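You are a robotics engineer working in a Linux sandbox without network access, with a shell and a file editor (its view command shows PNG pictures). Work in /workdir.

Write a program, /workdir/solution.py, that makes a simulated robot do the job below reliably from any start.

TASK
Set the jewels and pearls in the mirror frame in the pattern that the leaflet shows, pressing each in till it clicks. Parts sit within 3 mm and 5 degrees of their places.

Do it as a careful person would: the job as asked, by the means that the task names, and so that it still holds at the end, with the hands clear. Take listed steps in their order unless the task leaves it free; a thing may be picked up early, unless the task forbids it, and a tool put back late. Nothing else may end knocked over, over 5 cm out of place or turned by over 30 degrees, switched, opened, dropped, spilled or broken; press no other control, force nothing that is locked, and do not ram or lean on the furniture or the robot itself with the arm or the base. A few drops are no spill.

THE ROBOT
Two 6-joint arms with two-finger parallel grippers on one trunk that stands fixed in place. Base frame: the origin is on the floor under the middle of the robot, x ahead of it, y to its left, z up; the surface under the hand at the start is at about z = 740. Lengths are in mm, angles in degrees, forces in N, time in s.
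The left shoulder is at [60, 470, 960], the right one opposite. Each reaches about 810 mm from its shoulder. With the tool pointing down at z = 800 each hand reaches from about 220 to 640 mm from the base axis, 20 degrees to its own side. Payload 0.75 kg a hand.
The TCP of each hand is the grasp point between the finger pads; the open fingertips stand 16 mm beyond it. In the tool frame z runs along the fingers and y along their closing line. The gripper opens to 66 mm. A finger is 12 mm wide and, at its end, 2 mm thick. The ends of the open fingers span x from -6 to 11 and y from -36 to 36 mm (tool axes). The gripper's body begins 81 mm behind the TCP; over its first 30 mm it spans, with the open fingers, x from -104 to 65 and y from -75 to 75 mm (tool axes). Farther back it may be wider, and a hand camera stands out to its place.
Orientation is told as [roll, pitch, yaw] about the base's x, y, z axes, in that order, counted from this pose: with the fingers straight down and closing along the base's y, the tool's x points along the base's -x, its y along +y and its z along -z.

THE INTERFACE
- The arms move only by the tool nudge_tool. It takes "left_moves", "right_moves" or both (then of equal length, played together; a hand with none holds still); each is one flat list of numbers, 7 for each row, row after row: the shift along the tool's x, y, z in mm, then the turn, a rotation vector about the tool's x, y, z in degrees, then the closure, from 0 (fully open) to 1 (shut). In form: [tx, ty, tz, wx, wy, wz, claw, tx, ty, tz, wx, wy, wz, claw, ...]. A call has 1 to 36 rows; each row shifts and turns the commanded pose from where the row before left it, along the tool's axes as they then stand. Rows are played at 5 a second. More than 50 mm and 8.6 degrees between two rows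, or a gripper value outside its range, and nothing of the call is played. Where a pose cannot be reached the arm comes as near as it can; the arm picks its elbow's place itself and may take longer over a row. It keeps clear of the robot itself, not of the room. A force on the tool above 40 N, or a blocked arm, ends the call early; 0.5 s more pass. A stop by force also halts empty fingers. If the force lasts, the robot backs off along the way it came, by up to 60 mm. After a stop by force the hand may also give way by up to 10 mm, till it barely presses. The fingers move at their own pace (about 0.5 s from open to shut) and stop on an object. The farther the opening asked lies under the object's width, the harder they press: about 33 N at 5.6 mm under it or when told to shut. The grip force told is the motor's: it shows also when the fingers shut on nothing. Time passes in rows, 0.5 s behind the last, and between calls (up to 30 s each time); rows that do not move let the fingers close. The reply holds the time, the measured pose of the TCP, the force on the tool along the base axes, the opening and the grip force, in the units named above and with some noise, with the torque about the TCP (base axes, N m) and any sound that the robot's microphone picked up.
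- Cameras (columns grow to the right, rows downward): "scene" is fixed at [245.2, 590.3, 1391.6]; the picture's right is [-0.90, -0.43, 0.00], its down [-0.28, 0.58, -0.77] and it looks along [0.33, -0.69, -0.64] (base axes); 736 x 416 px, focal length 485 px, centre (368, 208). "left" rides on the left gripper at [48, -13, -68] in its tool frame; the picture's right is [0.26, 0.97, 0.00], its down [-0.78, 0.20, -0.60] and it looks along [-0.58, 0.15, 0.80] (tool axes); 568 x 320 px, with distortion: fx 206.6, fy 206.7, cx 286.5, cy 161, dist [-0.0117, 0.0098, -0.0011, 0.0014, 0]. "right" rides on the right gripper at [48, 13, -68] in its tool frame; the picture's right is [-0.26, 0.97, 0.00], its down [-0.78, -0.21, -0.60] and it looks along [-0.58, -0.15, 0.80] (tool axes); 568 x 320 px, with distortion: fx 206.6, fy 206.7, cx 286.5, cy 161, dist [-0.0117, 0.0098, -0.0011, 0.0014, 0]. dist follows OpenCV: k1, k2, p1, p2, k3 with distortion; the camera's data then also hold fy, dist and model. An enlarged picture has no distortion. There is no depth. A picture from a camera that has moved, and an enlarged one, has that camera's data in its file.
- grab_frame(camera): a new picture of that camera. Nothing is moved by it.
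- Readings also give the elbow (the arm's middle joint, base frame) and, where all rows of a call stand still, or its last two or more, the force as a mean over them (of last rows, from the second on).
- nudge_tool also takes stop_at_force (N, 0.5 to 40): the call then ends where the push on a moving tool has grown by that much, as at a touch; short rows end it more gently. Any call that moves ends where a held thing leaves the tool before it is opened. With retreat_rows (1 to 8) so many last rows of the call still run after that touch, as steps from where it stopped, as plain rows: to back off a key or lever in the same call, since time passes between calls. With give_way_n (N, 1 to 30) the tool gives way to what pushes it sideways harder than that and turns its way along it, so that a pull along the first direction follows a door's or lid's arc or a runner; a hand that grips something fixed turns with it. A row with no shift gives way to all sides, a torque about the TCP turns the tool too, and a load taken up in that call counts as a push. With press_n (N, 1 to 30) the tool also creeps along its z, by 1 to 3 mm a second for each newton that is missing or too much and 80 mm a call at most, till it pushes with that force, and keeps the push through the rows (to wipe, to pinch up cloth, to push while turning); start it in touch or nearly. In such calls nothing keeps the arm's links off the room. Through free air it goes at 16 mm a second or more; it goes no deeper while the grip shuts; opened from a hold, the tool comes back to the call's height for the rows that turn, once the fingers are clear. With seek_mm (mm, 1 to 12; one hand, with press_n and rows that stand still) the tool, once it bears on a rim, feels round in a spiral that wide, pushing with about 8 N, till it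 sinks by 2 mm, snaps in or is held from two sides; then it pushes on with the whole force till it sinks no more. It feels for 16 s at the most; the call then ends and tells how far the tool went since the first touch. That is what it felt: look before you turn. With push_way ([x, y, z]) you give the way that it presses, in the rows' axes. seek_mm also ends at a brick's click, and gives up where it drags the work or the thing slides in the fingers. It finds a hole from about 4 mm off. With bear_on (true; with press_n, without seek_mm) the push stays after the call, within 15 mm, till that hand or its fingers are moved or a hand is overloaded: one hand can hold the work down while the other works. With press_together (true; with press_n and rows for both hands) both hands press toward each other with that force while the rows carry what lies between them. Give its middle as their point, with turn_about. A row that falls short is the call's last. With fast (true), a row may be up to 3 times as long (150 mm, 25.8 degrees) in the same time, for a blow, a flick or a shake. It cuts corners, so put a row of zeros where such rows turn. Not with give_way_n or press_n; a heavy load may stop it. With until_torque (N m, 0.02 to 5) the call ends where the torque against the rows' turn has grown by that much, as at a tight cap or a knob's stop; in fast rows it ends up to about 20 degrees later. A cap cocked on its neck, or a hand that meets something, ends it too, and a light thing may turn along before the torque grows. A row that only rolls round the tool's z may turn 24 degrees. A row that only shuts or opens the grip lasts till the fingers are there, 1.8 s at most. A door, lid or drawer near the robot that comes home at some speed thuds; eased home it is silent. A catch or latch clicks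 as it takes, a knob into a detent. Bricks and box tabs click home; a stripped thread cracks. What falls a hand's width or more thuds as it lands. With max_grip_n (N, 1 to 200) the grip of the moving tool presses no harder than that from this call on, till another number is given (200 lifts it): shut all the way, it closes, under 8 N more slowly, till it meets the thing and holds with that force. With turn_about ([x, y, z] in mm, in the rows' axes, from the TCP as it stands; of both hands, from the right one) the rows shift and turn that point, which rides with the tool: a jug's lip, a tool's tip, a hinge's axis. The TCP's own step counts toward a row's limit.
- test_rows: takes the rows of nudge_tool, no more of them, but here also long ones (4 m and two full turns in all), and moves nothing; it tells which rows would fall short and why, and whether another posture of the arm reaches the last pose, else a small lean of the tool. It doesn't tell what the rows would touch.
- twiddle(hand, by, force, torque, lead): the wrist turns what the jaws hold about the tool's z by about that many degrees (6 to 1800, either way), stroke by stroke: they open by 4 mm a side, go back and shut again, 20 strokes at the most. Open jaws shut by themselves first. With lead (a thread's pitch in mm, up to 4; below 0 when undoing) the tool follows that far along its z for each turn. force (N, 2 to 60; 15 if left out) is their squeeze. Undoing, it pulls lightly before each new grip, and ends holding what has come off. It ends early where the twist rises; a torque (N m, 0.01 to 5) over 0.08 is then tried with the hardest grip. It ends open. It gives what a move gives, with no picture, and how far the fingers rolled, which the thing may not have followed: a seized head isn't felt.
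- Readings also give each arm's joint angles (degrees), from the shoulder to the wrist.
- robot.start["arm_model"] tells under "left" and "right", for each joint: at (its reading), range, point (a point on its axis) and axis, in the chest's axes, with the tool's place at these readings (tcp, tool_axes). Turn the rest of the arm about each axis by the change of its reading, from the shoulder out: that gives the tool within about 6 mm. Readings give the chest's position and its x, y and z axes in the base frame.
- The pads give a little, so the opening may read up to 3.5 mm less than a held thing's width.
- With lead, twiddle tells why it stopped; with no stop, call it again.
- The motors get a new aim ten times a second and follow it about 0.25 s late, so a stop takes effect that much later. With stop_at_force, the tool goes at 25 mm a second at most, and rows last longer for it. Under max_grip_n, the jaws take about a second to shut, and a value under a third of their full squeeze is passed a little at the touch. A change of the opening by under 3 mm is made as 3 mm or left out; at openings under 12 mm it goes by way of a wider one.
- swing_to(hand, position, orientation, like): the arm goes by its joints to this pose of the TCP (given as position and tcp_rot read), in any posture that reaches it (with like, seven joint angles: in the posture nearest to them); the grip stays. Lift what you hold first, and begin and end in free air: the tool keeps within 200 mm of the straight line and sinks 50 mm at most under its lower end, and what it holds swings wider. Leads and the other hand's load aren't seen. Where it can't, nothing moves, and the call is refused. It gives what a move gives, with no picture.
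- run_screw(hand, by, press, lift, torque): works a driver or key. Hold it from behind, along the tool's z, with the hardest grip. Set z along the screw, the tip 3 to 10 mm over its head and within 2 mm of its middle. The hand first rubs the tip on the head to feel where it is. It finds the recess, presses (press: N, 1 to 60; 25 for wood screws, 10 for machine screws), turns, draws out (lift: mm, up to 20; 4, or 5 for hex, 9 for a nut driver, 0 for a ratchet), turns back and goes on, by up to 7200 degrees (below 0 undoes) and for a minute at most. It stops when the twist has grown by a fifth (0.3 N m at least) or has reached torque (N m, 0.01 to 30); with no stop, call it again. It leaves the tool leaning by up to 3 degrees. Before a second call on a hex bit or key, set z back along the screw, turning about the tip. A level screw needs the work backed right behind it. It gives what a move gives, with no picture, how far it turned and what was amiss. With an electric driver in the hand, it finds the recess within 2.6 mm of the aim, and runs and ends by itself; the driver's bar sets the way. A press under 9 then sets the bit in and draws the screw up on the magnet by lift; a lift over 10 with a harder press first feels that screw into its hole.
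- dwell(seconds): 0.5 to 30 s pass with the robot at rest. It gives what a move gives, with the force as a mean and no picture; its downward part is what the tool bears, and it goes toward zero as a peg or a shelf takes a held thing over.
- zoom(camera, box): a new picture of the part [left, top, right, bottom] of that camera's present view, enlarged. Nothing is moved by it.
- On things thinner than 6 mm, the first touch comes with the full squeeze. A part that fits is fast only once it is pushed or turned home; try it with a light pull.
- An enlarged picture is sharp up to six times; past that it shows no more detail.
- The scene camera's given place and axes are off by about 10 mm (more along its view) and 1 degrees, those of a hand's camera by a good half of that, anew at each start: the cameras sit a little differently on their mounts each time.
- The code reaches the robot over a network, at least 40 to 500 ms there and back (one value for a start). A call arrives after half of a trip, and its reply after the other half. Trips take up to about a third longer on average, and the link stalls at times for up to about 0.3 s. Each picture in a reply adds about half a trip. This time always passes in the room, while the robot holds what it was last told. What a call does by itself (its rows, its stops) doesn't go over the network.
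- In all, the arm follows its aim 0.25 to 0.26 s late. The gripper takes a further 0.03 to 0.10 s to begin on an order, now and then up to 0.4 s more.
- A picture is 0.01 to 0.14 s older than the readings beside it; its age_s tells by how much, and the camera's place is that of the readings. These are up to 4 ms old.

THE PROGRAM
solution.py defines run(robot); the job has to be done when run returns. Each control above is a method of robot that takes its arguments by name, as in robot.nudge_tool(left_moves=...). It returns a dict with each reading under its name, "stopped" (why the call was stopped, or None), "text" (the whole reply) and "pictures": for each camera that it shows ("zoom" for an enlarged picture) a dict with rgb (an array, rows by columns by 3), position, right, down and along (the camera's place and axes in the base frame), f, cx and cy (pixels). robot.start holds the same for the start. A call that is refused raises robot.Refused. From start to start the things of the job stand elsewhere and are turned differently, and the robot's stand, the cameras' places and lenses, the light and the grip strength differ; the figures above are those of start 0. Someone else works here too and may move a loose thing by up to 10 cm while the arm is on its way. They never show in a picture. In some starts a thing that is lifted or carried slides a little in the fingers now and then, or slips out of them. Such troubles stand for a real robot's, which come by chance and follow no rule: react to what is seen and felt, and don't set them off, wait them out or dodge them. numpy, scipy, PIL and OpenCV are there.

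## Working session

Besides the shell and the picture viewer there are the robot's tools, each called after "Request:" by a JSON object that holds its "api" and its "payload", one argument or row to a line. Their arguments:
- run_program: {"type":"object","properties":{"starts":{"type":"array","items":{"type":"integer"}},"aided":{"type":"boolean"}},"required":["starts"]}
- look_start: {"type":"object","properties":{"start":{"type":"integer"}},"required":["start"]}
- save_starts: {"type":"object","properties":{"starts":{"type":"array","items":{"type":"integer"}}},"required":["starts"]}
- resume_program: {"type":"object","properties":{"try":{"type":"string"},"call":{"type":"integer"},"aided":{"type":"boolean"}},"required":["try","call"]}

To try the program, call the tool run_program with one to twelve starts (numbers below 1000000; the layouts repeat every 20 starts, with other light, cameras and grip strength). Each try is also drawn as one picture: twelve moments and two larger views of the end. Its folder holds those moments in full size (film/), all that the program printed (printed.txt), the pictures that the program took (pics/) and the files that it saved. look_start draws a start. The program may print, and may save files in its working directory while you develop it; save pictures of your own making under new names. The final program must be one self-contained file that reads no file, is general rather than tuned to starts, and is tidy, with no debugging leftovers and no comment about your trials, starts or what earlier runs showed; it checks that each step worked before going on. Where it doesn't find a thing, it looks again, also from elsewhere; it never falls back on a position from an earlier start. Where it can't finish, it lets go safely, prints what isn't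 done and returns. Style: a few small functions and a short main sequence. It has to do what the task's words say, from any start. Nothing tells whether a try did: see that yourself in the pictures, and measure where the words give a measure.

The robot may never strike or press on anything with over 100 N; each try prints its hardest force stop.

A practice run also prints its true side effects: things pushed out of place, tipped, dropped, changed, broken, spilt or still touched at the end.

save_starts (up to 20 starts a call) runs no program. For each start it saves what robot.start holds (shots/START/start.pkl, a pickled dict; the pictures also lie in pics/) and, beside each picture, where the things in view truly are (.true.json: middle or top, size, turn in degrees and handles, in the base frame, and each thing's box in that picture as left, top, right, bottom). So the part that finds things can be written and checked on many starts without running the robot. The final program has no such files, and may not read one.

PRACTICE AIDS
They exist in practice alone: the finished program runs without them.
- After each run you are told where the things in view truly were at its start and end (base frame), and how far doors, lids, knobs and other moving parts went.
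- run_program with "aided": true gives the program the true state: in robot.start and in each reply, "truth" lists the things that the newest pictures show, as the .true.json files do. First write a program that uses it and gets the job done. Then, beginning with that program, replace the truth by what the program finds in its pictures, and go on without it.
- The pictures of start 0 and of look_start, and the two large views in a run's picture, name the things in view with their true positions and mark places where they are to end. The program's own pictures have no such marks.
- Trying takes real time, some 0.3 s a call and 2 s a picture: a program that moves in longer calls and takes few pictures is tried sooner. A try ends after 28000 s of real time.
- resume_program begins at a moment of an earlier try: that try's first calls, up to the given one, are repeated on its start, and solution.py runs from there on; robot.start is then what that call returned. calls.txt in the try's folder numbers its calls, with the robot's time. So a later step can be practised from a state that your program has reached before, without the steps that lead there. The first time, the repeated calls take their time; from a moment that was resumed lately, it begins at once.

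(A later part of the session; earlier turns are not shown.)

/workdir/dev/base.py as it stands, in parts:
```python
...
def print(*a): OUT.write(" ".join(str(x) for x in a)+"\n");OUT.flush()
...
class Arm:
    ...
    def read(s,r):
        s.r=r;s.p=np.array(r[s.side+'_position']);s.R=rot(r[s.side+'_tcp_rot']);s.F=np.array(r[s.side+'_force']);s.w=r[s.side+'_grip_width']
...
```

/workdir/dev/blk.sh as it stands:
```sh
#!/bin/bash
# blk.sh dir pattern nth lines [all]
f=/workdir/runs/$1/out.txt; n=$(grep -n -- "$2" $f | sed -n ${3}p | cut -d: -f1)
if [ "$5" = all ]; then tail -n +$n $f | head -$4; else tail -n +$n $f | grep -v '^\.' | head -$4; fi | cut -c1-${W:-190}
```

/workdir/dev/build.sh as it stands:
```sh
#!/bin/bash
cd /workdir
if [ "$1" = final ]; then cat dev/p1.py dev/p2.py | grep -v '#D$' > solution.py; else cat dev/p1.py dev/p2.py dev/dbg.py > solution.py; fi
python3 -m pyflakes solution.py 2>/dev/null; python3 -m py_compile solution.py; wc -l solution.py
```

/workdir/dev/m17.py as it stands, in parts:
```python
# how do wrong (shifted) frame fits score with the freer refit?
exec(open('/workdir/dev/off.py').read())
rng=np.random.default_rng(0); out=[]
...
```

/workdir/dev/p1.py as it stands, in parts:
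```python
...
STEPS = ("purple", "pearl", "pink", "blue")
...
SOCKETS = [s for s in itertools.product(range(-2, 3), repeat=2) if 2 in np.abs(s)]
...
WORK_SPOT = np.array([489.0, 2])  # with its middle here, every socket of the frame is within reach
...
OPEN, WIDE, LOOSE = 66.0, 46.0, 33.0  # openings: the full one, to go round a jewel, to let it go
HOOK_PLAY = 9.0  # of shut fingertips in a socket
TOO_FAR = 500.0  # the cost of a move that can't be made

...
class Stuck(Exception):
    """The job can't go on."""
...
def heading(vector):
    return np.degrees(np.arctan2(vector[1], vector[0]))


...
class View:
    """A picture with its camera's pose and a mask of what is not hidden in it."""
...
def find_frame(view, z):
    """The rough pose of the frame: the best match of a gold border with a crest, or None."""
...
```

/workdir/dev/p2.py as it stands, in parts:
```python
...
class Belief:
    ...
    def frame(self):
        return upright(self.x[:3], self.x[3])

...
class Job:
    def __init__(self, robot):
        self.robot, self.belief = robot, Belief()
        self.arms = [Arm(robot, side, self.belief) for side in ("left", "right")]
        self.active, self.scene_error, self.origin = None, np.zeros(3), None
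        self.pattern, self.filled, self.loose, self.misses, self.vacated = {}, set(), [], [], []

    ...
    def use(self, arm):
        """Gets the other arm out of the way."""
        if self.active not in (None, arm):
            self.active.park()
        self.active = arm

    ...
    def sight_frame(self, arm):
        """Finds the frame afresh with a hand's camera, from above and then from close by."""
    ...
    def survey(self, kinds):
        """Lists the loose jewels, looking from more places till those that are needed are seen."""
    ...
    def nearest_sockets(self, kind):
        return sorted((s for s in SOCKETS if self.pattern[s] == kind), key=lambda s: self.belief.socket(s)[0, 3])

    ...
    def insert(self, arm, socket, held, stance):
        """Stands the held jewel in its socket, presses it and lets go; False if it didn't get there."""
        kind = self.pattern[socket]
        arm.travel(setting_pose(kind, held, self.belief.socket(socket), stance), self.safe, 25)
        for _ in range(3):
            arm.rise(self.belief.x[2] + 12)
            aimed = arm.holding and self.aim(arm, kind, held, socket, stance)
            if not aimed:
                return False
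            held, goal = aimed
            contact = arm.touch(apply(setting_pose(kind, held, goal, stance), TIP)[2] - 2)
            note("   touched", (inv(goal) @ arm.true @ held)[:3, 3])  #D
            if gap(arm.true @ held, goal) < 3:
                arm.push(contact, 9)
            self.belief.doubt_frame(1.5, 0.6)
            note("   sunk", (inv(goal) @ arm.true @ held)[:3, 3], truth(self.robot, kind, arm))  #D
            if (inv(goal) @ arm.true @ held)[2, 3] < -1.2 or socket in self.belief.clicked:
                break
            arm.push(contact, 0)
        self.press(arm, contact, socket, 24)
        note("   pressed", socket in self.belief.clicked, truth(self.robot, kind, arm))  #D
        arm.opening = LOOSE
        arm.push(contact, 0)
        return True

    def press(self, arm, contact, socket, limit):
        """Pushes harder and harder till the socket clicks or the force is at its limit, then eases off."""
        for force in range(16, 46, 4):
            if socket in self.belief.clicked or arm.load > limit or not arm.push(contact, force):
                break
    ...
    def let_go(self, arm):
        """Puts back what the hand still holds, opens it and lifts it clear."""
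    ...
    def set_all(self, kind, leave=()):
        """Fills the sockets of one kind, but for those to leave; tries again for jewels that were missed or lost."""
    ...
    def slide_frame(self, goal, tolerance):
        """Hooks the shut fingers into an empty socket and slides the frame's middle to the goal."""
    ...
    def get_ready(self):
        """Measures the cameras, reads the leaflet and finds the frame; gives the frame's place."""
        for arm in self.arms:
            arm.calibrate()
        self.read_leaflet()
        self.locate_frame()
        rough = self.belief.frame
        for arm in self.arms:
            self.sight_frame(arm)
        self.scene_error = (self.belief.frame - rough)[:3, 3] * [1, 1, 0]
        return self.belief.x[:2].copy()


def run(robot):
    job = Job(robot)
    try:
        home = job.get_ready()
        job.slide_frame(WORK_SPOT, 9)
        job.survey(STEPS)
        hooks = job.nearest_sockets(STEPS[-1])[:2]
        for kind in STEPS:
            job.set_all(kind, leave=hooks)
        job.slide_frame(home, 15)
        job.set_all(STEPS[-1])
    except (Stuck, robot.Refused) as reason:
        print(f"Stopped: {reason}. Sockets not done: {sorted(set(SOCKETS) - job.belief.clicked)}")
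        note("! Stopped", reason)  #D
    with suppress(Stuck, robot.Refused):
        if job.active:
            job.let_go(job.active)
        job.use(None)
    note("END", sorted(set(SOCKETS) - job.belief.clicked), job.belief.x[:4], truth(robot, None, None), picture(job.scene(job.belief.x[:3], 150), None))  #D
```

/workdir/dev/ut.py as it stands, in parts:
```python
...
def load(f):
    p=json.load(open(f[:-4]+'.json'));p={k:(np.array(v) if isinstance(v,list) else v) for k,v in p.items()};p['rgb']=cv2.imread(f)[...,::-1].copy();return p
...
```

```bash
cd /workdir; W=170 dev/blk.sh 016_start114 '===== right purple \[ 618' 1 200 all | sed -n '/foot/,$p' | grep -v '^.settle\|^.rise\|^.travel' | head -60
```

```text
   foot [ 2.9  3.1 12.4] [-0.3  0.3] aside [-0.3 -0.9  0.   1.1 -0.4 -0.2] grip height [-1.8 -0.3  7.9]
   jewel [575.6 -67.2 770.7] [ 0.2 -0.  -0.2  0.1  0.1  0.3] 0.57 in hand [ 9.3  0.3 24.1] d022 purp(571,-67,780 y-85 t1)
   frame [ 0.2  0.4  0.6  0.3 -0.  -0.2] 0.60 d023
   foot [1.6 1.  5.3] [-0.4 -0.4] aside [-0.4  0.   0.  -0.1  0.  -0.4] grip height [-2.  -0.3  8.1]
.touch r 161 tip [574.4 -67.4 777.7] lag [-1.   3.6  3.5  0.6 -0.   0.2] F [1.1 0.7 2.8] w 21.80
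.touch r 162 tip [573.3 -68.8 773.1] lag [-1.6  2.7  1.3  0.3  0.1  0.2] F [-8.2 -9.1  2. ] w 21.80
.touch r 164 tip [573.2 -68.7 772. ] lag [-1.1  3.2  2.7  0.6  0.   0.2] F [3.7 1.6 2.6] w 21.80
.touch r 165 tip [573.1 -68.9 771.3] lag [-0.8  3.5  4.4  0.6 -0.2  0.3] F [-8.2 -9.7  2.9] w 21.80
   touched [ 1.1  0.  -1.7]
.push r 166 tip [572.7 -69.9 771.1] lag [ 7.3  6.5 19.1  1.3 -1.8  0.4] F [-3.3 -2.7 10.1] w 21.80
   sunk [ 0.6 -1.  -1.9] purp(569,-68,773 y-85 t0)
.push r 169 tip [572.4 -70.1 769.8] lag [14.2  9.8 31.5  2.4 -3.1  0.7] F [ 0.2 -2.  15. ] w 21.80
.push r 170 tip [572.3 -70.1 769.8] lag [18.2 12.2 40.2  2.8 -4.   1. ] F [ 0.8 -1.  18.4] w 21.80
.push r 172 tip [572.3 -70.1 769.8] lag [22.4 14.4 47.6  3.3 -5.1  1.2] F [ 1.6 -3.2 22.4] w 21.80
.push r 174 tip [572.  -70.2 769.6] lag [26.4 16.7 54.8  3.8 -5.9  1.1] F [-0.2 -3.3 24.3] w 21.80
.push r 176 tip [571.9 -69.8 769.5] lag [ 4.5  5.3 15.1  1.2 -1.  -0.2] F [-2.2 -3.1 10.4] w 21.80
   pressed False purp(569,-68,772 y-85 t4)
.push r 179 tip [572.3 -69.3 765.1] lag [-2.1  2.5 -3.1  0.3  0.5  0.2] F [ 5.8  5.9 -0.4] w 32.80
   frame [-0.1  0.5  0.7  0.2 -0.1 -0. ] 0.53 d024
.touch r 190 tip [575.  -67.2 786.7] lag [-1.7  3.6  2.9  0.3 -0.2  0.2] F [-4.  -2.3  3.2] w 0.00
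.touch r 191 tip [573.5 -67.8 781.9] lag [-2.6  3.4  0.6  0.3  0.4  0.2] F [-12.6  -9.    2.2] w 0.00
.touch r 192 tip [574.1 -67.5 781.9] lag [-1.6  4.1  3.   0.5  0.1  0.2] F [-4.  -2.7  3.4] w 0.00
.push r 194 tip [573.9 -68.  781.4] lag [11.9 13.7 29.6  2.9 -3.1  0.4] F [ 2.9  1.6 13. ] w 0.00
.push r 196 tip [573.6 -68.1 781.4] lag [15.5 16.  37.3  3.7 -3.8  0.1] F [-0.5  0.3 16. ] w 0.00
.push r 197 tip [573.2 -68.5 781.1] lag [18.8 18.4 44.3  4.3 -4.6  0.2] F [10.2  7.6 20.1] w 0.00
.push r 199 tip [573.2 -68.6 781.1] lag [22.6 21.2 51.6  5.1 -5.4  0.1] F [ 9.6  8.4 23.3] w 0.00
.push r 201 tip [572.8 -68.7 781.1] lag [26.2 24.  58.7  5.7 -6.2  0.1] F [ 9.   7.3 25.1] w 0.00
.push r 202 tip [572.8 -68.9 781. ] lag [30.2 26.8 65.5  6.4 -6.9  0.1] F [16.8 12.6 28.4] w 0.00
.push r 206 tip [572.9 -68.8 781.4] lag [ 2.7  6.6 13.4  1.3 -0.7  0. ] F [-8.8 -7.4  6.8] w 0.00
   pressed home False d025
   frame [-0.3 -0.2  0.4  0.2 -0.  -0. ] 0.56 d026
.touch r 218 tip [575.1 -67.5 785.9] lag [-0.4  3.6  4.   0.2 -0.1  0.3] F [-0.9 -1.2  1.9] w 0.00
.touch r 219 tip [575.5 -67.  785. ] lag [ 0.4  4.6  5.6  0.4 -0.4  0.3] F [1.3 0.5 2.7] w 0.00
.touch r 220 tip [574.5 -67.3 782.2] lag [-0.1  4.8  5.3  0.7 -0.3  0.5] F [ 0.1 -0.4  3.2] w 0.00
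.push r 222 tip [573.6 -68.7 781. ] lag [13.1 13.4 31.3  3.  -3.2  0.2] F [ 4.6  2.1 12.2] w 0.00
.push r 224 tip [573.2 -69.2 781.1] lag [16.3 15.6 39.7  3.8 -3.9  0.1] F [ 0.5  0.1 16.6] w 0.00
.push r 226 tip [572.8 -69.4 781.1] lag [19.8 18.2 46.9  4.5 -4.7  0.1] F [ 0.5  0.8 19.3] w 0.00
.push r 227 tip [572.2 -70.  781.4] lag [23.2 20.5 54.4  4.9 -5.3  0. ] F [-2.6 -2.8 21.7] w 0.00
.push r 229 tip [572.7 -70.1 780.9] lag [27.5 23.3 60.5  5.5 -6.3  0.1] F [12.9  9.5 28.2] w 0.00
.push r 232 tip [573.7 -69.5 780.9] lag [ 4.7  6.3 15.3  1.4 -1.1  0.1] F [ 6.4  5.7 11. ] w 0.00
   pressed home False d027
   frame [-0.7 -0.   0.   0.1  0.1 -0.2] 0.55 d028
.touch r 246 tip [572.8 -68.3 782.6] lag [-2.1  3.2  0.7  0.2  0.2  0.4] F [-13.7 -10.4   1.7] w 0.00
.touch r 247 tip [572.8 -68.3 781.9] lag [-1.6  3.5  2.4  0.3  0.3  0.3] F [-6.6 -5.4  2.6] w 0.00
.touch r 248 tip [574.  -68.7 781.6] lag [ 0.1  3.6  4.6  0.5 -0.1 -0. ] F [-7.4 -5.9  3.1] w 0.00
.touch r 249 tip [574.2 -68.8 781.2] lag [ 0.7  4.   6.8  0.6 -0.2 -0. ] F [-12.2  -9.7   5.4] w 0.00
.push r 251 tip [573.8 -69.  780.5] lag [13.5 12.8 30.9  3.  -3.3  0.1] F [12.5 10.1 16.2] w 0.00
.push r 253 tip [573.3 -69.6 780.8] lag [16.7 14.7 39.1  3.6 -3.7  0.1] F [-2.6 -3.1 17.7] w 0.00
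.push r 254 tip [573.3 -69.7 780.6] lag [20.3 17.3 45.6  4.2 -4.6  0.1] F [ 9.4  7.1 21.6] w 0.00
.push r 256 tip [573.2 -69.9 780.6] lag [24.  19.8 52.9  4.9 -5.4  0.1] F [20.6 16.8 25.9] w 0.00
.push r 258 tip [573.1 -70.  780.6] lag [27.7 22.5 59.8  5.7 -6.2 -0.1] F [14.9 11.4 28.7] w 0.00
.push r 260 tip [573.1 -69.8 780.9] lag [ 4.6  6.3 15.2  1.3 -1.1  0. ] F [ 4.2  4.1 10.9] w 0.00
   pressed home False d029
RESULT (2, -2) False purp(567,-68,771 y-84 t15)
===== aside right purple [573.7 -69.  761. ] [ 619. -296.  752.]
   spot 16 [('pe', 614, -234), ('bl', 548, -229), ('bl', 549, -172)] d030
   jewel [571.4 -69.2 758.3] [-1.1 -0.8 -2.8  4.2  7.6  4.9] 0.44 in hand [ 7.3  2.7 64.7] d031 purp(567,-68,771 y-84 t15)
take purple 57.64 (29 az9 t28) (29 az0 t28)
   jewel [570.9 -70.1 759.7] [-0.5 -0.9  1.4 -0.6 -0.2 -1.6] 0.41 in hand [21.8 -7.1 38.5] d032 purp(567,-68,771 y-84 t15)
   miss [ -4.4  -5.3 -20.3  -2.    1.3   1. ]
```

```bash
cd /workdir; W=170 dev/blk.sh 016_start120 '===== right purple \[ 628' 1 200 all | sed -n '/foot/,$p' | grep -v '^.settle\|^.rise\|^.travel' | head -40
```

```text
   foot [ 6.6  6.4 15.1] [-0.9 -0.5] aside [-2.9 -4.   0.   0.3 -0.2  0.5] grip height [-2.1  0.8  6.8]
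   jewel [577.5 -70.3 768.6] [ 0.3 -0.1 -0.3 -0.1  0.2 -0.2] 0.51 in hand [ 8.5 -1.  23.4] d023 purp(567,-64,779 y-86 t1)
   frame [ 0.9 -0.2  0.3  0.3  0.1 -0.1] 0.60 d024
   foot [0.8 0.7 4.2] [-0.  -0.1] aside [ 0.2  0.1  0.   0.2 -0.3 -0.1] grip height [-2.5  1.   7. ]
.touch r 131 tip [573.9 -69.7 772.3] lag [-1.   4.1  4.6  0.7 -0.3  0.3] F [3.5 3.  1.8] w 21.80
.touch r 132 tip [573.2 -70.6 769.6] lag [-1.2  3.7  4.4  0.6 -0.3  0.2] F [-9.6 -7.6  3.1] w 21.80
.touch r 132 tip [573.3 -70.7 769.5] lag [-0.5  4.1  6.8  0.8 -0.4  0.2] F [-10.   -8.3   5.2] w 21.80
.touch r 133 tip [573.6 -70.5 769.5] lag [ 0.2  4.8  9.3  1.  -0.7  0.3] F [0.7 0.7 6.5] w 21.80
   touched [-0.4 -0.1 -1.4]
.push r 135 tip [573.5 -70.8 769.3] lag [ 7.8  8.7 21.3  1.9 -2.3 -0. ] F [ 0.6  0.4 13.2] w 21.80
   sunk [-0.6 -0.4 -1.6] purp(566,-65,773 y-86 t1)
.push r 137 tip [573.1 -71.7 768.6] lag [14.1 11.9 33.3  2.7 -3.5  0. ] F [-1.1 -1.5 16.1] w 21.80
.push r 138 tip [573.3 -71.9 768.1] lag [18.3 14.  40.6  3.2 -4.5  0.1] F [ 5.6  3.6 19.1] w 21.80
.push r 139 tip [573.5 -71.8 767.2] lag [22.7 16.4 47.1  3.7 -5.4  0.3] F [ 7.8  6.1 22.5] w 21.80
.push r 141 tip [573.3 -71.9 767. ] lag [26.8 18.9 54.8  4.1 -6.3  0.6] F [ 5.5  3.9 26.6] w 21.80
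.push r 143 tip [573.1 -71.5 766.8] lag [ 5.4  6.9 17.6  1.2 -1.5  0.1] F [ 2.1  1.2 11.4] w 21.80
   pressed False purp(566,-66,772 y-86 t7)
.push r 145 tip [573.8 -71.5 763.8] lag [-0.5  2.9  1.8  0.5  0.   0.1] F [-4.1 -3.6  1.8] w 32.90
   frame [ 0.2  0.6  0.9  0.2 -0.   0.1] 0.49 d025
.touch r 156 tip [577.4 -69.1 785.3] lag [-0.4  3.   4.6  0.6 -0.3  0.3] F [-1.7 -1.3  3.1] w 0.00
.touch r 157 tip [576.1 -69.5 781. ] lag [-1.2  3.1  2.8  0.6 -0.1  0.4] F [-8.3 -4.8  2.2] w 0.00
.touch r 158 tip [576.2 -69.7 780.9] lag [-0.6  3.2  5.2  0.6 -0.1 -0.1] F [-5.7 -2.5  2.9] w 0.00
.touch r 159 tip [576.2 -69.8 780.7] lag [-0.1  3.6  7.5  0.7 -0.3 -0.1] F [-4.9 -3.6  6. ] w 0.00
.push r 161 tip [575.9 -70.2 780.5] lag [11.6 13.7 32.   3.  -3.5 -0.1] F [13.1 11.6 14.6] w 0.00
.push r 162 tip [575.9 -70.2 780.5] lag [15.1 16.4 39.3  3.7 -4.3 -0.1] F [ 4.7  5.7 18. ] w 0.00
.push r 164 tip [575.8 -70.6 780.5] lag [18.4 19.1 46.4  4.3 -5.1 -0.1] F [11.8 10.7 19.9] w 0.00
.push r 165 tip [575.8 -70.6 780.5] lag [22.  22.2 53.3  4.9 -5.8 -0.2] F [11.5  8.9 23.4] w 0.00
.push r 167 tip [575.4 -70.8 780.5] lag [25.3 25.1 60.1  5.5 -6.6  0.1] F [ 1.2  3.1 25.2] w 0.00
.push r 168 tip [575.4 -71.  780.4] lag [28.8 28.  66.8  6.1 -7.5 -0. ] F [13.5 12.8 30.4] w 0.00
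.push r 171 tip [574.8 -70.9 780.7] lag [ 3.   6.6 16.3  1.1 -1.1  0.3] F [-1.  -0.8 10.8] w 0.00
   pressed home False d026
   frame [-0.2  0.1  0.3  0.1  0.1 -0.1] 0.50 d027
.touch r 185 tip [577.4 -69.9 784.4] lag [-1.4  1.8  3.4  0.2 -0.   0.3] F [-3.6 -2.6  3.5] w 0.00
.touch r 185 tip [576.2 -69.8 781.3] lag [-2.2  2.3  2.9  0.4  0.1  0.3] F [-9.6 -5.5  1.3] w 0.00
.touch r 186 tip [576.5 -70.4 780.8] lag [-1.2  2.1  4.9  0.5 -0.   0.3] F [-1.2 -0.1  3.7] w 0.00
.push r 188 tip [576.6 -70.9 780. ] lag [10.6 12.2 29.4  2.9 -3.   0.2] F [13.4 10.  14.3] w 0.00
.push r 190 tip [576.5 -71.1 780. ] lag [14.  14.9 37.2  3.3 -3.9  0.2] F [12.5 10.6 17.8] w 0.00
.push r 191 tip [576.3 -71.5 780.1] lag [17.3 17.3 44.4  4.  -4.7  0.1] F [ 1.5  2.  17.7] w 0.00
.push r 192 tip [576. -72. 780.] lag [20.5 19.9 51.2  4.6 -5.5  0.1] F [17.4 13.5 22.8] w 0.00
.push r 194 tip [575.9 -72.1 780. ] lag [24.  22.8 58.1  5.2 -6.4  0.1] F [17.2 12.3 26.9] w 0.00
```

```bash
cd /workdir; cat dev/m13.py; python3 dev/m13.py 016 | tail -40; cat dev/off.py
```

```text
import re,glob,sys,numpy as np
np.set_printoptions(precision=1,suppress=True,linewidth=200)
def vec(s): return np.array([float(x) for x in re.search(r'\[([^\]]*)\]',s).group(1).split()])
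rows=[]
for d in sorted(glob.glob('/workdir/runs/%s_start*'%sys.argv[1])):
    for l in open(d+'/out.txt').read().split('\n'):
        if l.startswith('====='): head=l[6:]; naim=0; nmiss=0; lands=[]; Fs=None; nset=0
        elif l.startswith('take'): tilt=int(l.split('t')[-1][:-1])
        elif l.startswith('.'):
            tip=vec(l); F=vec(l[l.index(' F ['):])
            if l.startswith('.settle'): nset+=1
            if l.startswith('.push') and 'snap' in l and Fs is None: Fs=F[2]
        elif l.startswith('   miss'): nmiss+=1
        elif l.startswith('   foot'): naim+=1; gh=vec(l[l.index('grip'):])[2]
        elif l.startswith('   touched') or l.startswith('   sunk'):
            sh=np.array([60,470 if 'left' in head else -470]); out=(tip[:2]-sh); out/=np.linalg.norm(out); R=np.array([[*out,0],[-out[1],out[0],0],[0,0,1]])
            lands.append(R@vec(l))
        elif l.startswith('   pressed ') and 'home' not in l:
            rows.append(dict(s='%s %-36s t%2d miss%d aim%d set%d gh%.1f %s | %s %s'%(d[-7:],head[:36],tilt,nmiss,naim,nset,gh,' '.join(map(str,lands)),l.split()[1],Fs),ok='True' in l,lands=lands,Fs=Fs,kind=head.split()[1],nset=nset,naim=naim,nmiss=nmiss,gh=gh))
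for r in rows:
    if not r['ok'] or len(r['lands'])>2 or np.hypot(*r['lands'][0][:2])>1.8 or len(sys.argv)>2: print(r['s'])
for k in ('purple','pearl','pink','blue'):
    R=[r for r in rows if r['kind']==k]; T=np.array([r['lands'][0] for r in R]); S=np.array([r['lands'][1] for r in R])
    print(k,len(R),'fail',sum(not r['ok'] for r in R),'touch',T.mean(0),T.std(0),'sunk',S.mean(0),S.std(0),'Fs',np.percentile([r['Fs'] for r in R if r['Fs']],[0,50,90,100]),'n',np.mean([[r['nset'],r['naim'],r['nmiss'],r['gh']] for r in R],0))
tart101 right purple [ 617.1 -306.2] (2, -2) t26 miss3 aim2 set8 gh4.9 [ 2.  -0.8 -3.4] [ 1.9 -0.6 -3.9] | False None
tart101 right pink [ 552.6 -306.2] (2, 0)    t34 miss2 aim2 set5 gh7.9 [ 2.3 -0.5 -0.4] [ 1.3  0.2 -1.9] | False None
tart101 right blue [ 551.  -185.8] (1, -2)   t10 miss3 aim2 set9 gh5.3 [ 1.9 -0.1 -2.8] [ 1.1 -0.  -3. ] | True 16.7
tart101 left blue [484.1 141.2] (1, 2)       t 6 miss2 aim2 set4 gh13.6 [-0.4  0.7 -5.2] [-0.5  0.9 -5.2] | False None
tart111 left pearl [614.3 163.9] (0, -2)     t32 miss2 aim2 set7 gh6.2 [ 1.9  0.  -3.2] [ 1.1 -0.  -3.5] | True 18.5
tart111 right pink [ 553.1 -299.9] (2, 0)    t32 miss3 aim2 set8 gh6.5 [ 2.1 -0.4 -2.9] [ 1.8 -0.3 -3.9] | True 18.2
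tart112 right pink [ 555.4 -295.6] (2, 0)    t36 miss2 aim3 set9 gh7.7 [ 1.6 -1.5 -1. ] [ 0.8 -1.2 -1.5] | False None
tart112 right blue [ 549.8 -235.2] (-2, -1)  t 0 miss2 aim2 set6 gh7.2 [ 2.2 -0.2 -1.8] [ 2.2 -0.2 -2. ] | True 18.8
tart113 left pearl [562.8 263.2] (0, 2)      t 0 miss2 aim4 set9 gh4.7 [ 1.  -0.4 -0.9] [ 0.9 -0.2 -1. ] [ 1.  -0.3 -1.4] [ 1.1 -0.2 -1.4] | True 18.9
tart113 right pink [ 555.1 -305.1] (2, 0)    t32 miss2 aim3 set9 gh7.4 [ 2.1 -0.1 -2.1] [ 2.1 -0.2 -3.1] | False None
tart113 right pink [ 489.2 -304.4] (-1, -2)  t 0 miss2 aim2 set6 gh7.7 [ 2.3 -0.4 -2.5] [ 2.3 -0.5 -3.8] | True 17.1
tart113 right blue [ 551.  -187.3] (-2, 1)   t14 miss2 aim2 set6 gh7.2 [ 2.1 -0.6 -3.1] [ 1.6 -0.5 -3.3] | True 19.9
tart114 right purple [ 618.5 -300.5] (2, -2) t26 miss3 aim2 set8 gh8.1 [ 0.9 -0.7 -1.7] [-0.1 -1.2 -1.9] | False None
tart114 left pearl [553.8 275.9] (0, 2)      t 0 miss3 aim4 set10 gh4.9 [ 0.6 -0.5 -0.9] [ 0.8 -0.5 -1.1] [ 1.3  0.1 -0.9] [ 1.2  0.2 -1.4] | True 17.4
tart114 right pink [ 552.2 -299.3] (2, 0)    t34 miss2 aim2 set7 gh6.6 [ 1.   0.7 -1. ] [ 1.   0.4 -1.2] | False None
tart116 left pearl [625.6 154. ] (0, -2)     t34 miss2 aim3 set12 gh7.1 [ 1.7 -0.9  0. ] [ 0.7  0.3 -3. ] | True 16.9
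tart116 left pearl [553.4 216.4] (0, 2)      t 0 miss2 aim4 set9 gh6.1 [2.6 0.4 1.1] [ 2.1  0.3 -0.1] [ 0.9  0.1 -1.2] [ 1.2  0.  -2. ] | True 16.0
tart116 right pink [ 552.6 -299.8] (2, 0)    t34 miss2 aim2 set6 gh7.3 [ 2.   0.3 -1.2] [ 1.3 -0.1 -2.7] | False None
tart117 left purple [554.3 153.8] (2, 2)     t16 miss2 aim2 set5 gh7.9 [ 2.2  0.6 -3.2] [ 1.7  0.6 -3.2] | True 18.5
tart117 right purple [ 616.7 -300. ] (2, -2) t24 miss3 aim2 set7 gh7.1 [ 1.4 -1.3 -2.1] [ 1.  -1.5 -3.6] | True 20.6
tart117 right pink [ 550.6 -299.3] (2, 0)    t34 miss2 aim3 set5 gh7.7 [ 1.  -0.6 -1.4] [ 1.5 -0.3 -1.8] | False None
tart117 right blue [ 486.9 -228.6] (-2, 1)   t14 miss2 aim2 set4 gh6.5 [ 1.7 -0.8 -0.4] [ 0.7 -0.6 -3. ] | True 16.7
tart118 left purple [556.6 148.3] (-2, -2)   t24 miss3 aim2 set6 gh5.0 [ 0.8 -0.8 -2.2] [ 0.9 -0.7 -2.2] | False None
tart118 left pearl [618.2 151.4] (0, -2)     t34 miss2 aim3 set11 gh7.3 [ 0.9 -0.  -0.5] [ 0.6  0.4 -1.8] | False None
tart118 right pink [ 551.8 -288.8] (2, 0)    t32 miss3 aim3 set9 gh6.5 [ 0.7 -0.9 -1.3] [ 0.7 -1.2 -1.5] | False None
tart119 left purple [547.8 144.9] (2, 2)     t20 miss3 aim2 set6 gh6.1 [ 2.  -0.2 -1.5] [ 1.7 -0.2 -1.7] | True 16.4
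tart119 right pearl [ 614.  -238.6] (2, -1)  t28 miss2 aim2 set6 gh6.6 [ 0.6  0.1 -2.5] [ 0.7  0.2 -2.9] | False None
tart119 right pink [ 549.1 -296.7] (2, 0)    t36 miss3 aim2 set7 gh7.8 [ 2.3 -0.3 -1.5] [ 1.8 -0.2 -2.7] | False None
tart119 right pink [ 484.9 -296.7] (-1, -2)  t 0 miss3 aim2 set12 gh5.5 [ 1.3 -0.3 -3.6] [ 1.8 -0.5 -3.9] | False None
tart119 right blue [ 601.1 -217.3] (-2, 1)   t18 miss2 aim2 set5 gh5.7 [ 1.9  0.1 -3.2] [ 1.8  0.2 -3.6] | True 17.5
tart120 right purple [ 628.2 -310.8] (2, -2) t26 miss3 aim2 set7 gh7.0 [-0.4  0.2 -1.4] [-0.7  0.1 -1.6] | False None
tart120 left purple [625.3 220.7] (-2, -2)   t26 miss2 aim2 set8 gh7.1 [ 1.2 -0.2 -2.7] [ 1.3 -0.2 -2.9] | False None
tart120 right pink [ 561.2 -310.8] (2, 0)    t34 miss3 aim2 set5 gh8.1 [ 1.9 -0.6 -2.7] [ 1.7 -0.5 -3. ] | False None
tart122 right pearl [ 616.2 -235. ] (2, -1)  t26 miss3 aim2 set8 gh6.2 [ 1.8 -0.  -2.5] [ 0.7  0.3 -2.5] | True 21.5
tart122 right pink [ 549.8 -293.3] (2, 0)    t34 miss2 aim2 set8 gh4.7 [ 2.1 -0.6 -3. ] [ 1.8 -0.5 -3.5] | False None
tart122 right pink [ 486.3 -304.9] (-1, -2)  t 0 miss3 aim2 set7 gh8.0 [ 1.8 -0.4 -3.6] [ 1.3 -0.3 -3.9] | True 14.8
purple 47 fail 5 touch [ 1.1 -0.1 -2.3] [0.5 0.4 0.7] sunk [ 0.9 -0.1 -2.7] [0.5 0.4 0.7] Fs [ 1.1 17.4 19.9 24.5] n [8.  2.3 2.4 6.8]
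pearl 55 fail 2 touch [ 1.  -0.1 -1.9] [0.5 0.3 0.8] sunk [ 0.7  0.  -2.3] [0.5 0.3 0.6] Fs [13.3 16.8 18.9 21.5] n [7.7 2.4 2.3 6.2]
pink 33 fail 11 touch [ 1.4 -0.2 -2.4] [0.5 0.4 0.8] sunk [ 1.3 -0.2 -2.8] [0.4 0.4 0.7] Fs [14.2 17.1 18.8 19.3] n [7.7 2.2 2.4 6.8]
blue 44 fail 1 touch [ 1.1 -0.1 -2.7] [0.5 0.3 0.9] sunk [ 1.  -0.2 -3.2] [0.5 0.3 0.5] Fs [13.5 17.1 19.5 22.2] n [7.  2.2 2.2 7.1]
# offline helpers: load code + stored fits
import pickle,sys,numpy as np,os,glob,time
os.chdir('/workdir/tmp')
exec(open('/workdir/dev/p1.py').read()+open('/workdir/dev/p2.py').read())
def note(*a): pass
np.set_printoptions(precision=1,suppress=True,linewidth=200,legacy='1.25')
def fits(folder):
    for f in sorted(glob.glob(f'/workdir/runs/{folder}/fits*.pkl')):
        for e in pickle.load(open(f,'rb')): yield e
def mkview(e):
    rgb=cv2.imdecode(e['png'],1)
    v=View(dict(rgb=rgb,f=e['f'],cx=e['centre'][0]+.5,cy=e['centre'][1]+.5),e['T'])
    v.free=np.unpackbits(e['free'])[:rgb.shape[0]*rgb.shape[1]].reshape(rgb.shape[:2]).astype(np.float32); v.tool=e['tool']
    return v
def draw(v,F,jew=(),name='a.png'):
    im=(v.raw*(0.7+0.3*v.free[...,None])).astype(np.uint8)
    pts=[(u,(255,0,0)) for o in (-1,1) for u in v.project(apply(F,RIMS[0]+o*RIMS[1]))] if F is not None else []
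    for k,T in jew: pts+=[(u,(0,255,0)) for u in v.project(outline(v,apply(T,SHAPES[k]))[0])]
    for u,c in pts:
        u=np.round(u).astype(int)
        if 0<=u[0]<im.shape[1] and 0<=u[1]<im.shape[0]: im[u[1],u[0]]=c
    cv2.imwrite(name,im[...,::-1])
```

```bash
cd /workdir; python3 - <<'E'
p=open('dev/p2.py').read()
p=p.replace('''            arm.opening = LOOSE
            self.sight_frame(arm)

    def get_ready(self):
        """Measures the cameras, reads the leaflet and finds the frame; gives the frame's place."""
''','''            arm.opening = LOOSE
            self.sight_frame(arm)
        if norm(goal - self.belief.x[:2]) > NEAR_ENOUGH:
            raise Stuck("the frame doesn't slide")

    def get_ready(self):
        """Measures the cameras, reads the leaflet and finds the frame."""
''')
p=p.replace('''        return self.belief.x[:2].copy()
''','''        self.home = self.belief.x[:2].copy()

    @property
    def displaced(self):
        return self.home is not None and norm(self.home - self.belief.x[:2]) > NEAR_ENOUGH

    def finish(self):
        """Lets go, puts the frame back if it is still out of its place, and takes the hands clear."""
        with suppress(Stuck, self.robot.Refused):
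            if self.active:
                self.let_go(self.active)
            if self.displaced and len(self.filled) < len(SOCKETS):
                self.slide_frame(self.home, 15)
        with suppress(Stuck, self.robot.Refused):
            self.use(None)

    def report(self):
        left = [f"{self.pattern.get(s, 'jewel')} at {s}" for s in SOCKETS if s not in self.belief.clicked]
        left += ["putting the frame back"] * int(self.displaced)
        print(f"Not done: {', '.join(left)}." if left else "Every jewel has clicked in its place.")
''')
p=p.replace("self.active, self.scene_error, self.origin = None, np.zeros(3), None","self.active, self.scene_error, self.home, self.origin = None, np.zeros(3), None, None")
old=p[p.index("def run(robot):"):p.index('    note("END"')]
p=p.replace(old,'''def run(robot):
    job = Job(robot)
    try:
        job.get_ready()
        job.slide_frame(WORK_SPOT, 9)
        job.survey(STEPS)
        hooks = job.nearest_sockets(STEPS[-1])[:2]  # these stay empty, to slide the frame back by
        for kind in STEPS:
            job.set_all(kind, leave=hooks)
        job.slide_frame(job.home, 15)
        for kind in STEPS:
            job.set_all(kind)
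    except (Stuck, robot.Refused) as reason:
        print(f"Stopped: {reason}.")
        note("! Stopped", reason)  #D
    job.finish()
    job.report()
''')
open('dev/p2.py','w').write(p)
p=open('dev/p1.py').read()
p=p.replace("TOO_FAR = 500.0","NEAR_ENOUGH = 30.0  # for the frame to count as being where it should be\nTOO_FAR = 500.0")
open('dev/p1.py','w').write(p)
E
dev/build.sh
cat > dev/m18.py <<'E'
exec(open('/workdir/dev/off.py').read())
import json
def note(*a): print(*a,end=' ')
for d in sorted(glob.glob('/workdir/runs/016_start*')):
    f=sorted(glob.glob(d+'/pics/*.json'),key=lambda s:int(os.path.basename(s).split('_')[0]))
    f=[x for x in f if 'true' not in x]
    print(d[-8:],len(f),[os.path.basename(x) for x in f[-2:]],end=' ')
    for x in f[-2:]:
        j=json.load(open(x)); j['rgb']=cv2.imread(x[:-5]+'.png')[...,::-1]
        try:
            F=find_frame(View(j),759.5); print(None if F is None else (F[:2,3],round(heading(F[:,0]))),end=' ')
        except Exception as e: print(repr(e),list(j))
    print()
E
python3 dev/m18.py
```

```text
1346 solution.py
start101 224 ['877_scene.json', '878_zoom.json']    find_frame 0.34591392 (array([547.5, -25. ]), 0)    find_frame 0.43992987 (array([550., -25.]), 0) 
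start111 216 ['850_scene.json', '851_zoom.json']    find_frame 0.339226 (array([537.5, -22.5]), 4)    find_frame 0.38163197 (array([537.5, -22.5]), 4) 
start112 210 ['770_scene.json', '771_zoom.json']    find_frame 0.29797474 (array([552.5, -10. ]), 4)    find_frame 0.37727 (array([552.5, -10. ]), 4) 
start113 216 ['819_scene.json', '820_zoom.json']    find_frame 0.29198667 (array([535., -15.]), 8)    find_frame 0.3945014 (array([532.5, -15. ]), 4) 
start114 241 ['944_scene.json', '945_zoom.json']    find_frame 0.2780829 (array([562.5, -15. ]), 4)    find_frame 0.3636383 (array([562.5, -15. ]), 4) 
start116 227 ['848_scene.json', '849_zoom.json']    find_frame 0.28538096 (array([550., -10.]), 0)    find_frame 0.37131166 (array([552.5, -10. ]), 0) 
start117 220 ['821_scene.json', '822_zoom.json']    find_frame 0.26114634 (array([555. , -12.5]), 8)    find_frame 0.3638918 (array([555., -10.]), 8) 
start118 224 ['873_scene.json', '874_zoom.json']    find_frame 0.24390845 (array([545. , -17.5]), 0)    find_frame 0.4138434 (array([552.5, -22.5]), 4) 
start119 220 ['856_scene.json', '857_zoom.json']    find_frame 0.29317284 (array([552.5,  17.5]), 0)    find_frame 0.36992368 (array([555.,  15.]), 4) 
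start120 244 ['974_scene.json', '975_zoom.json']    find_frame 0.27445874 (array([555. , -37.5]), 8)    find_frame 0.34780222 (array([555. , -37.5]), 8) 
start121 158 ['522_scene.json', '523_zoom.json']    find_frame 0.6768575 (array([570., -20.]), 0)    find_frame 0.68948793 (array([570., -20.]), 0) 
start122 232 ['912_scene.json', '913_zoom.json']    find_frame 0.22970815 (array([545. , -12.5]), 8)    find_frame 0.3468519 (array([545., -10.]), 8) 
```

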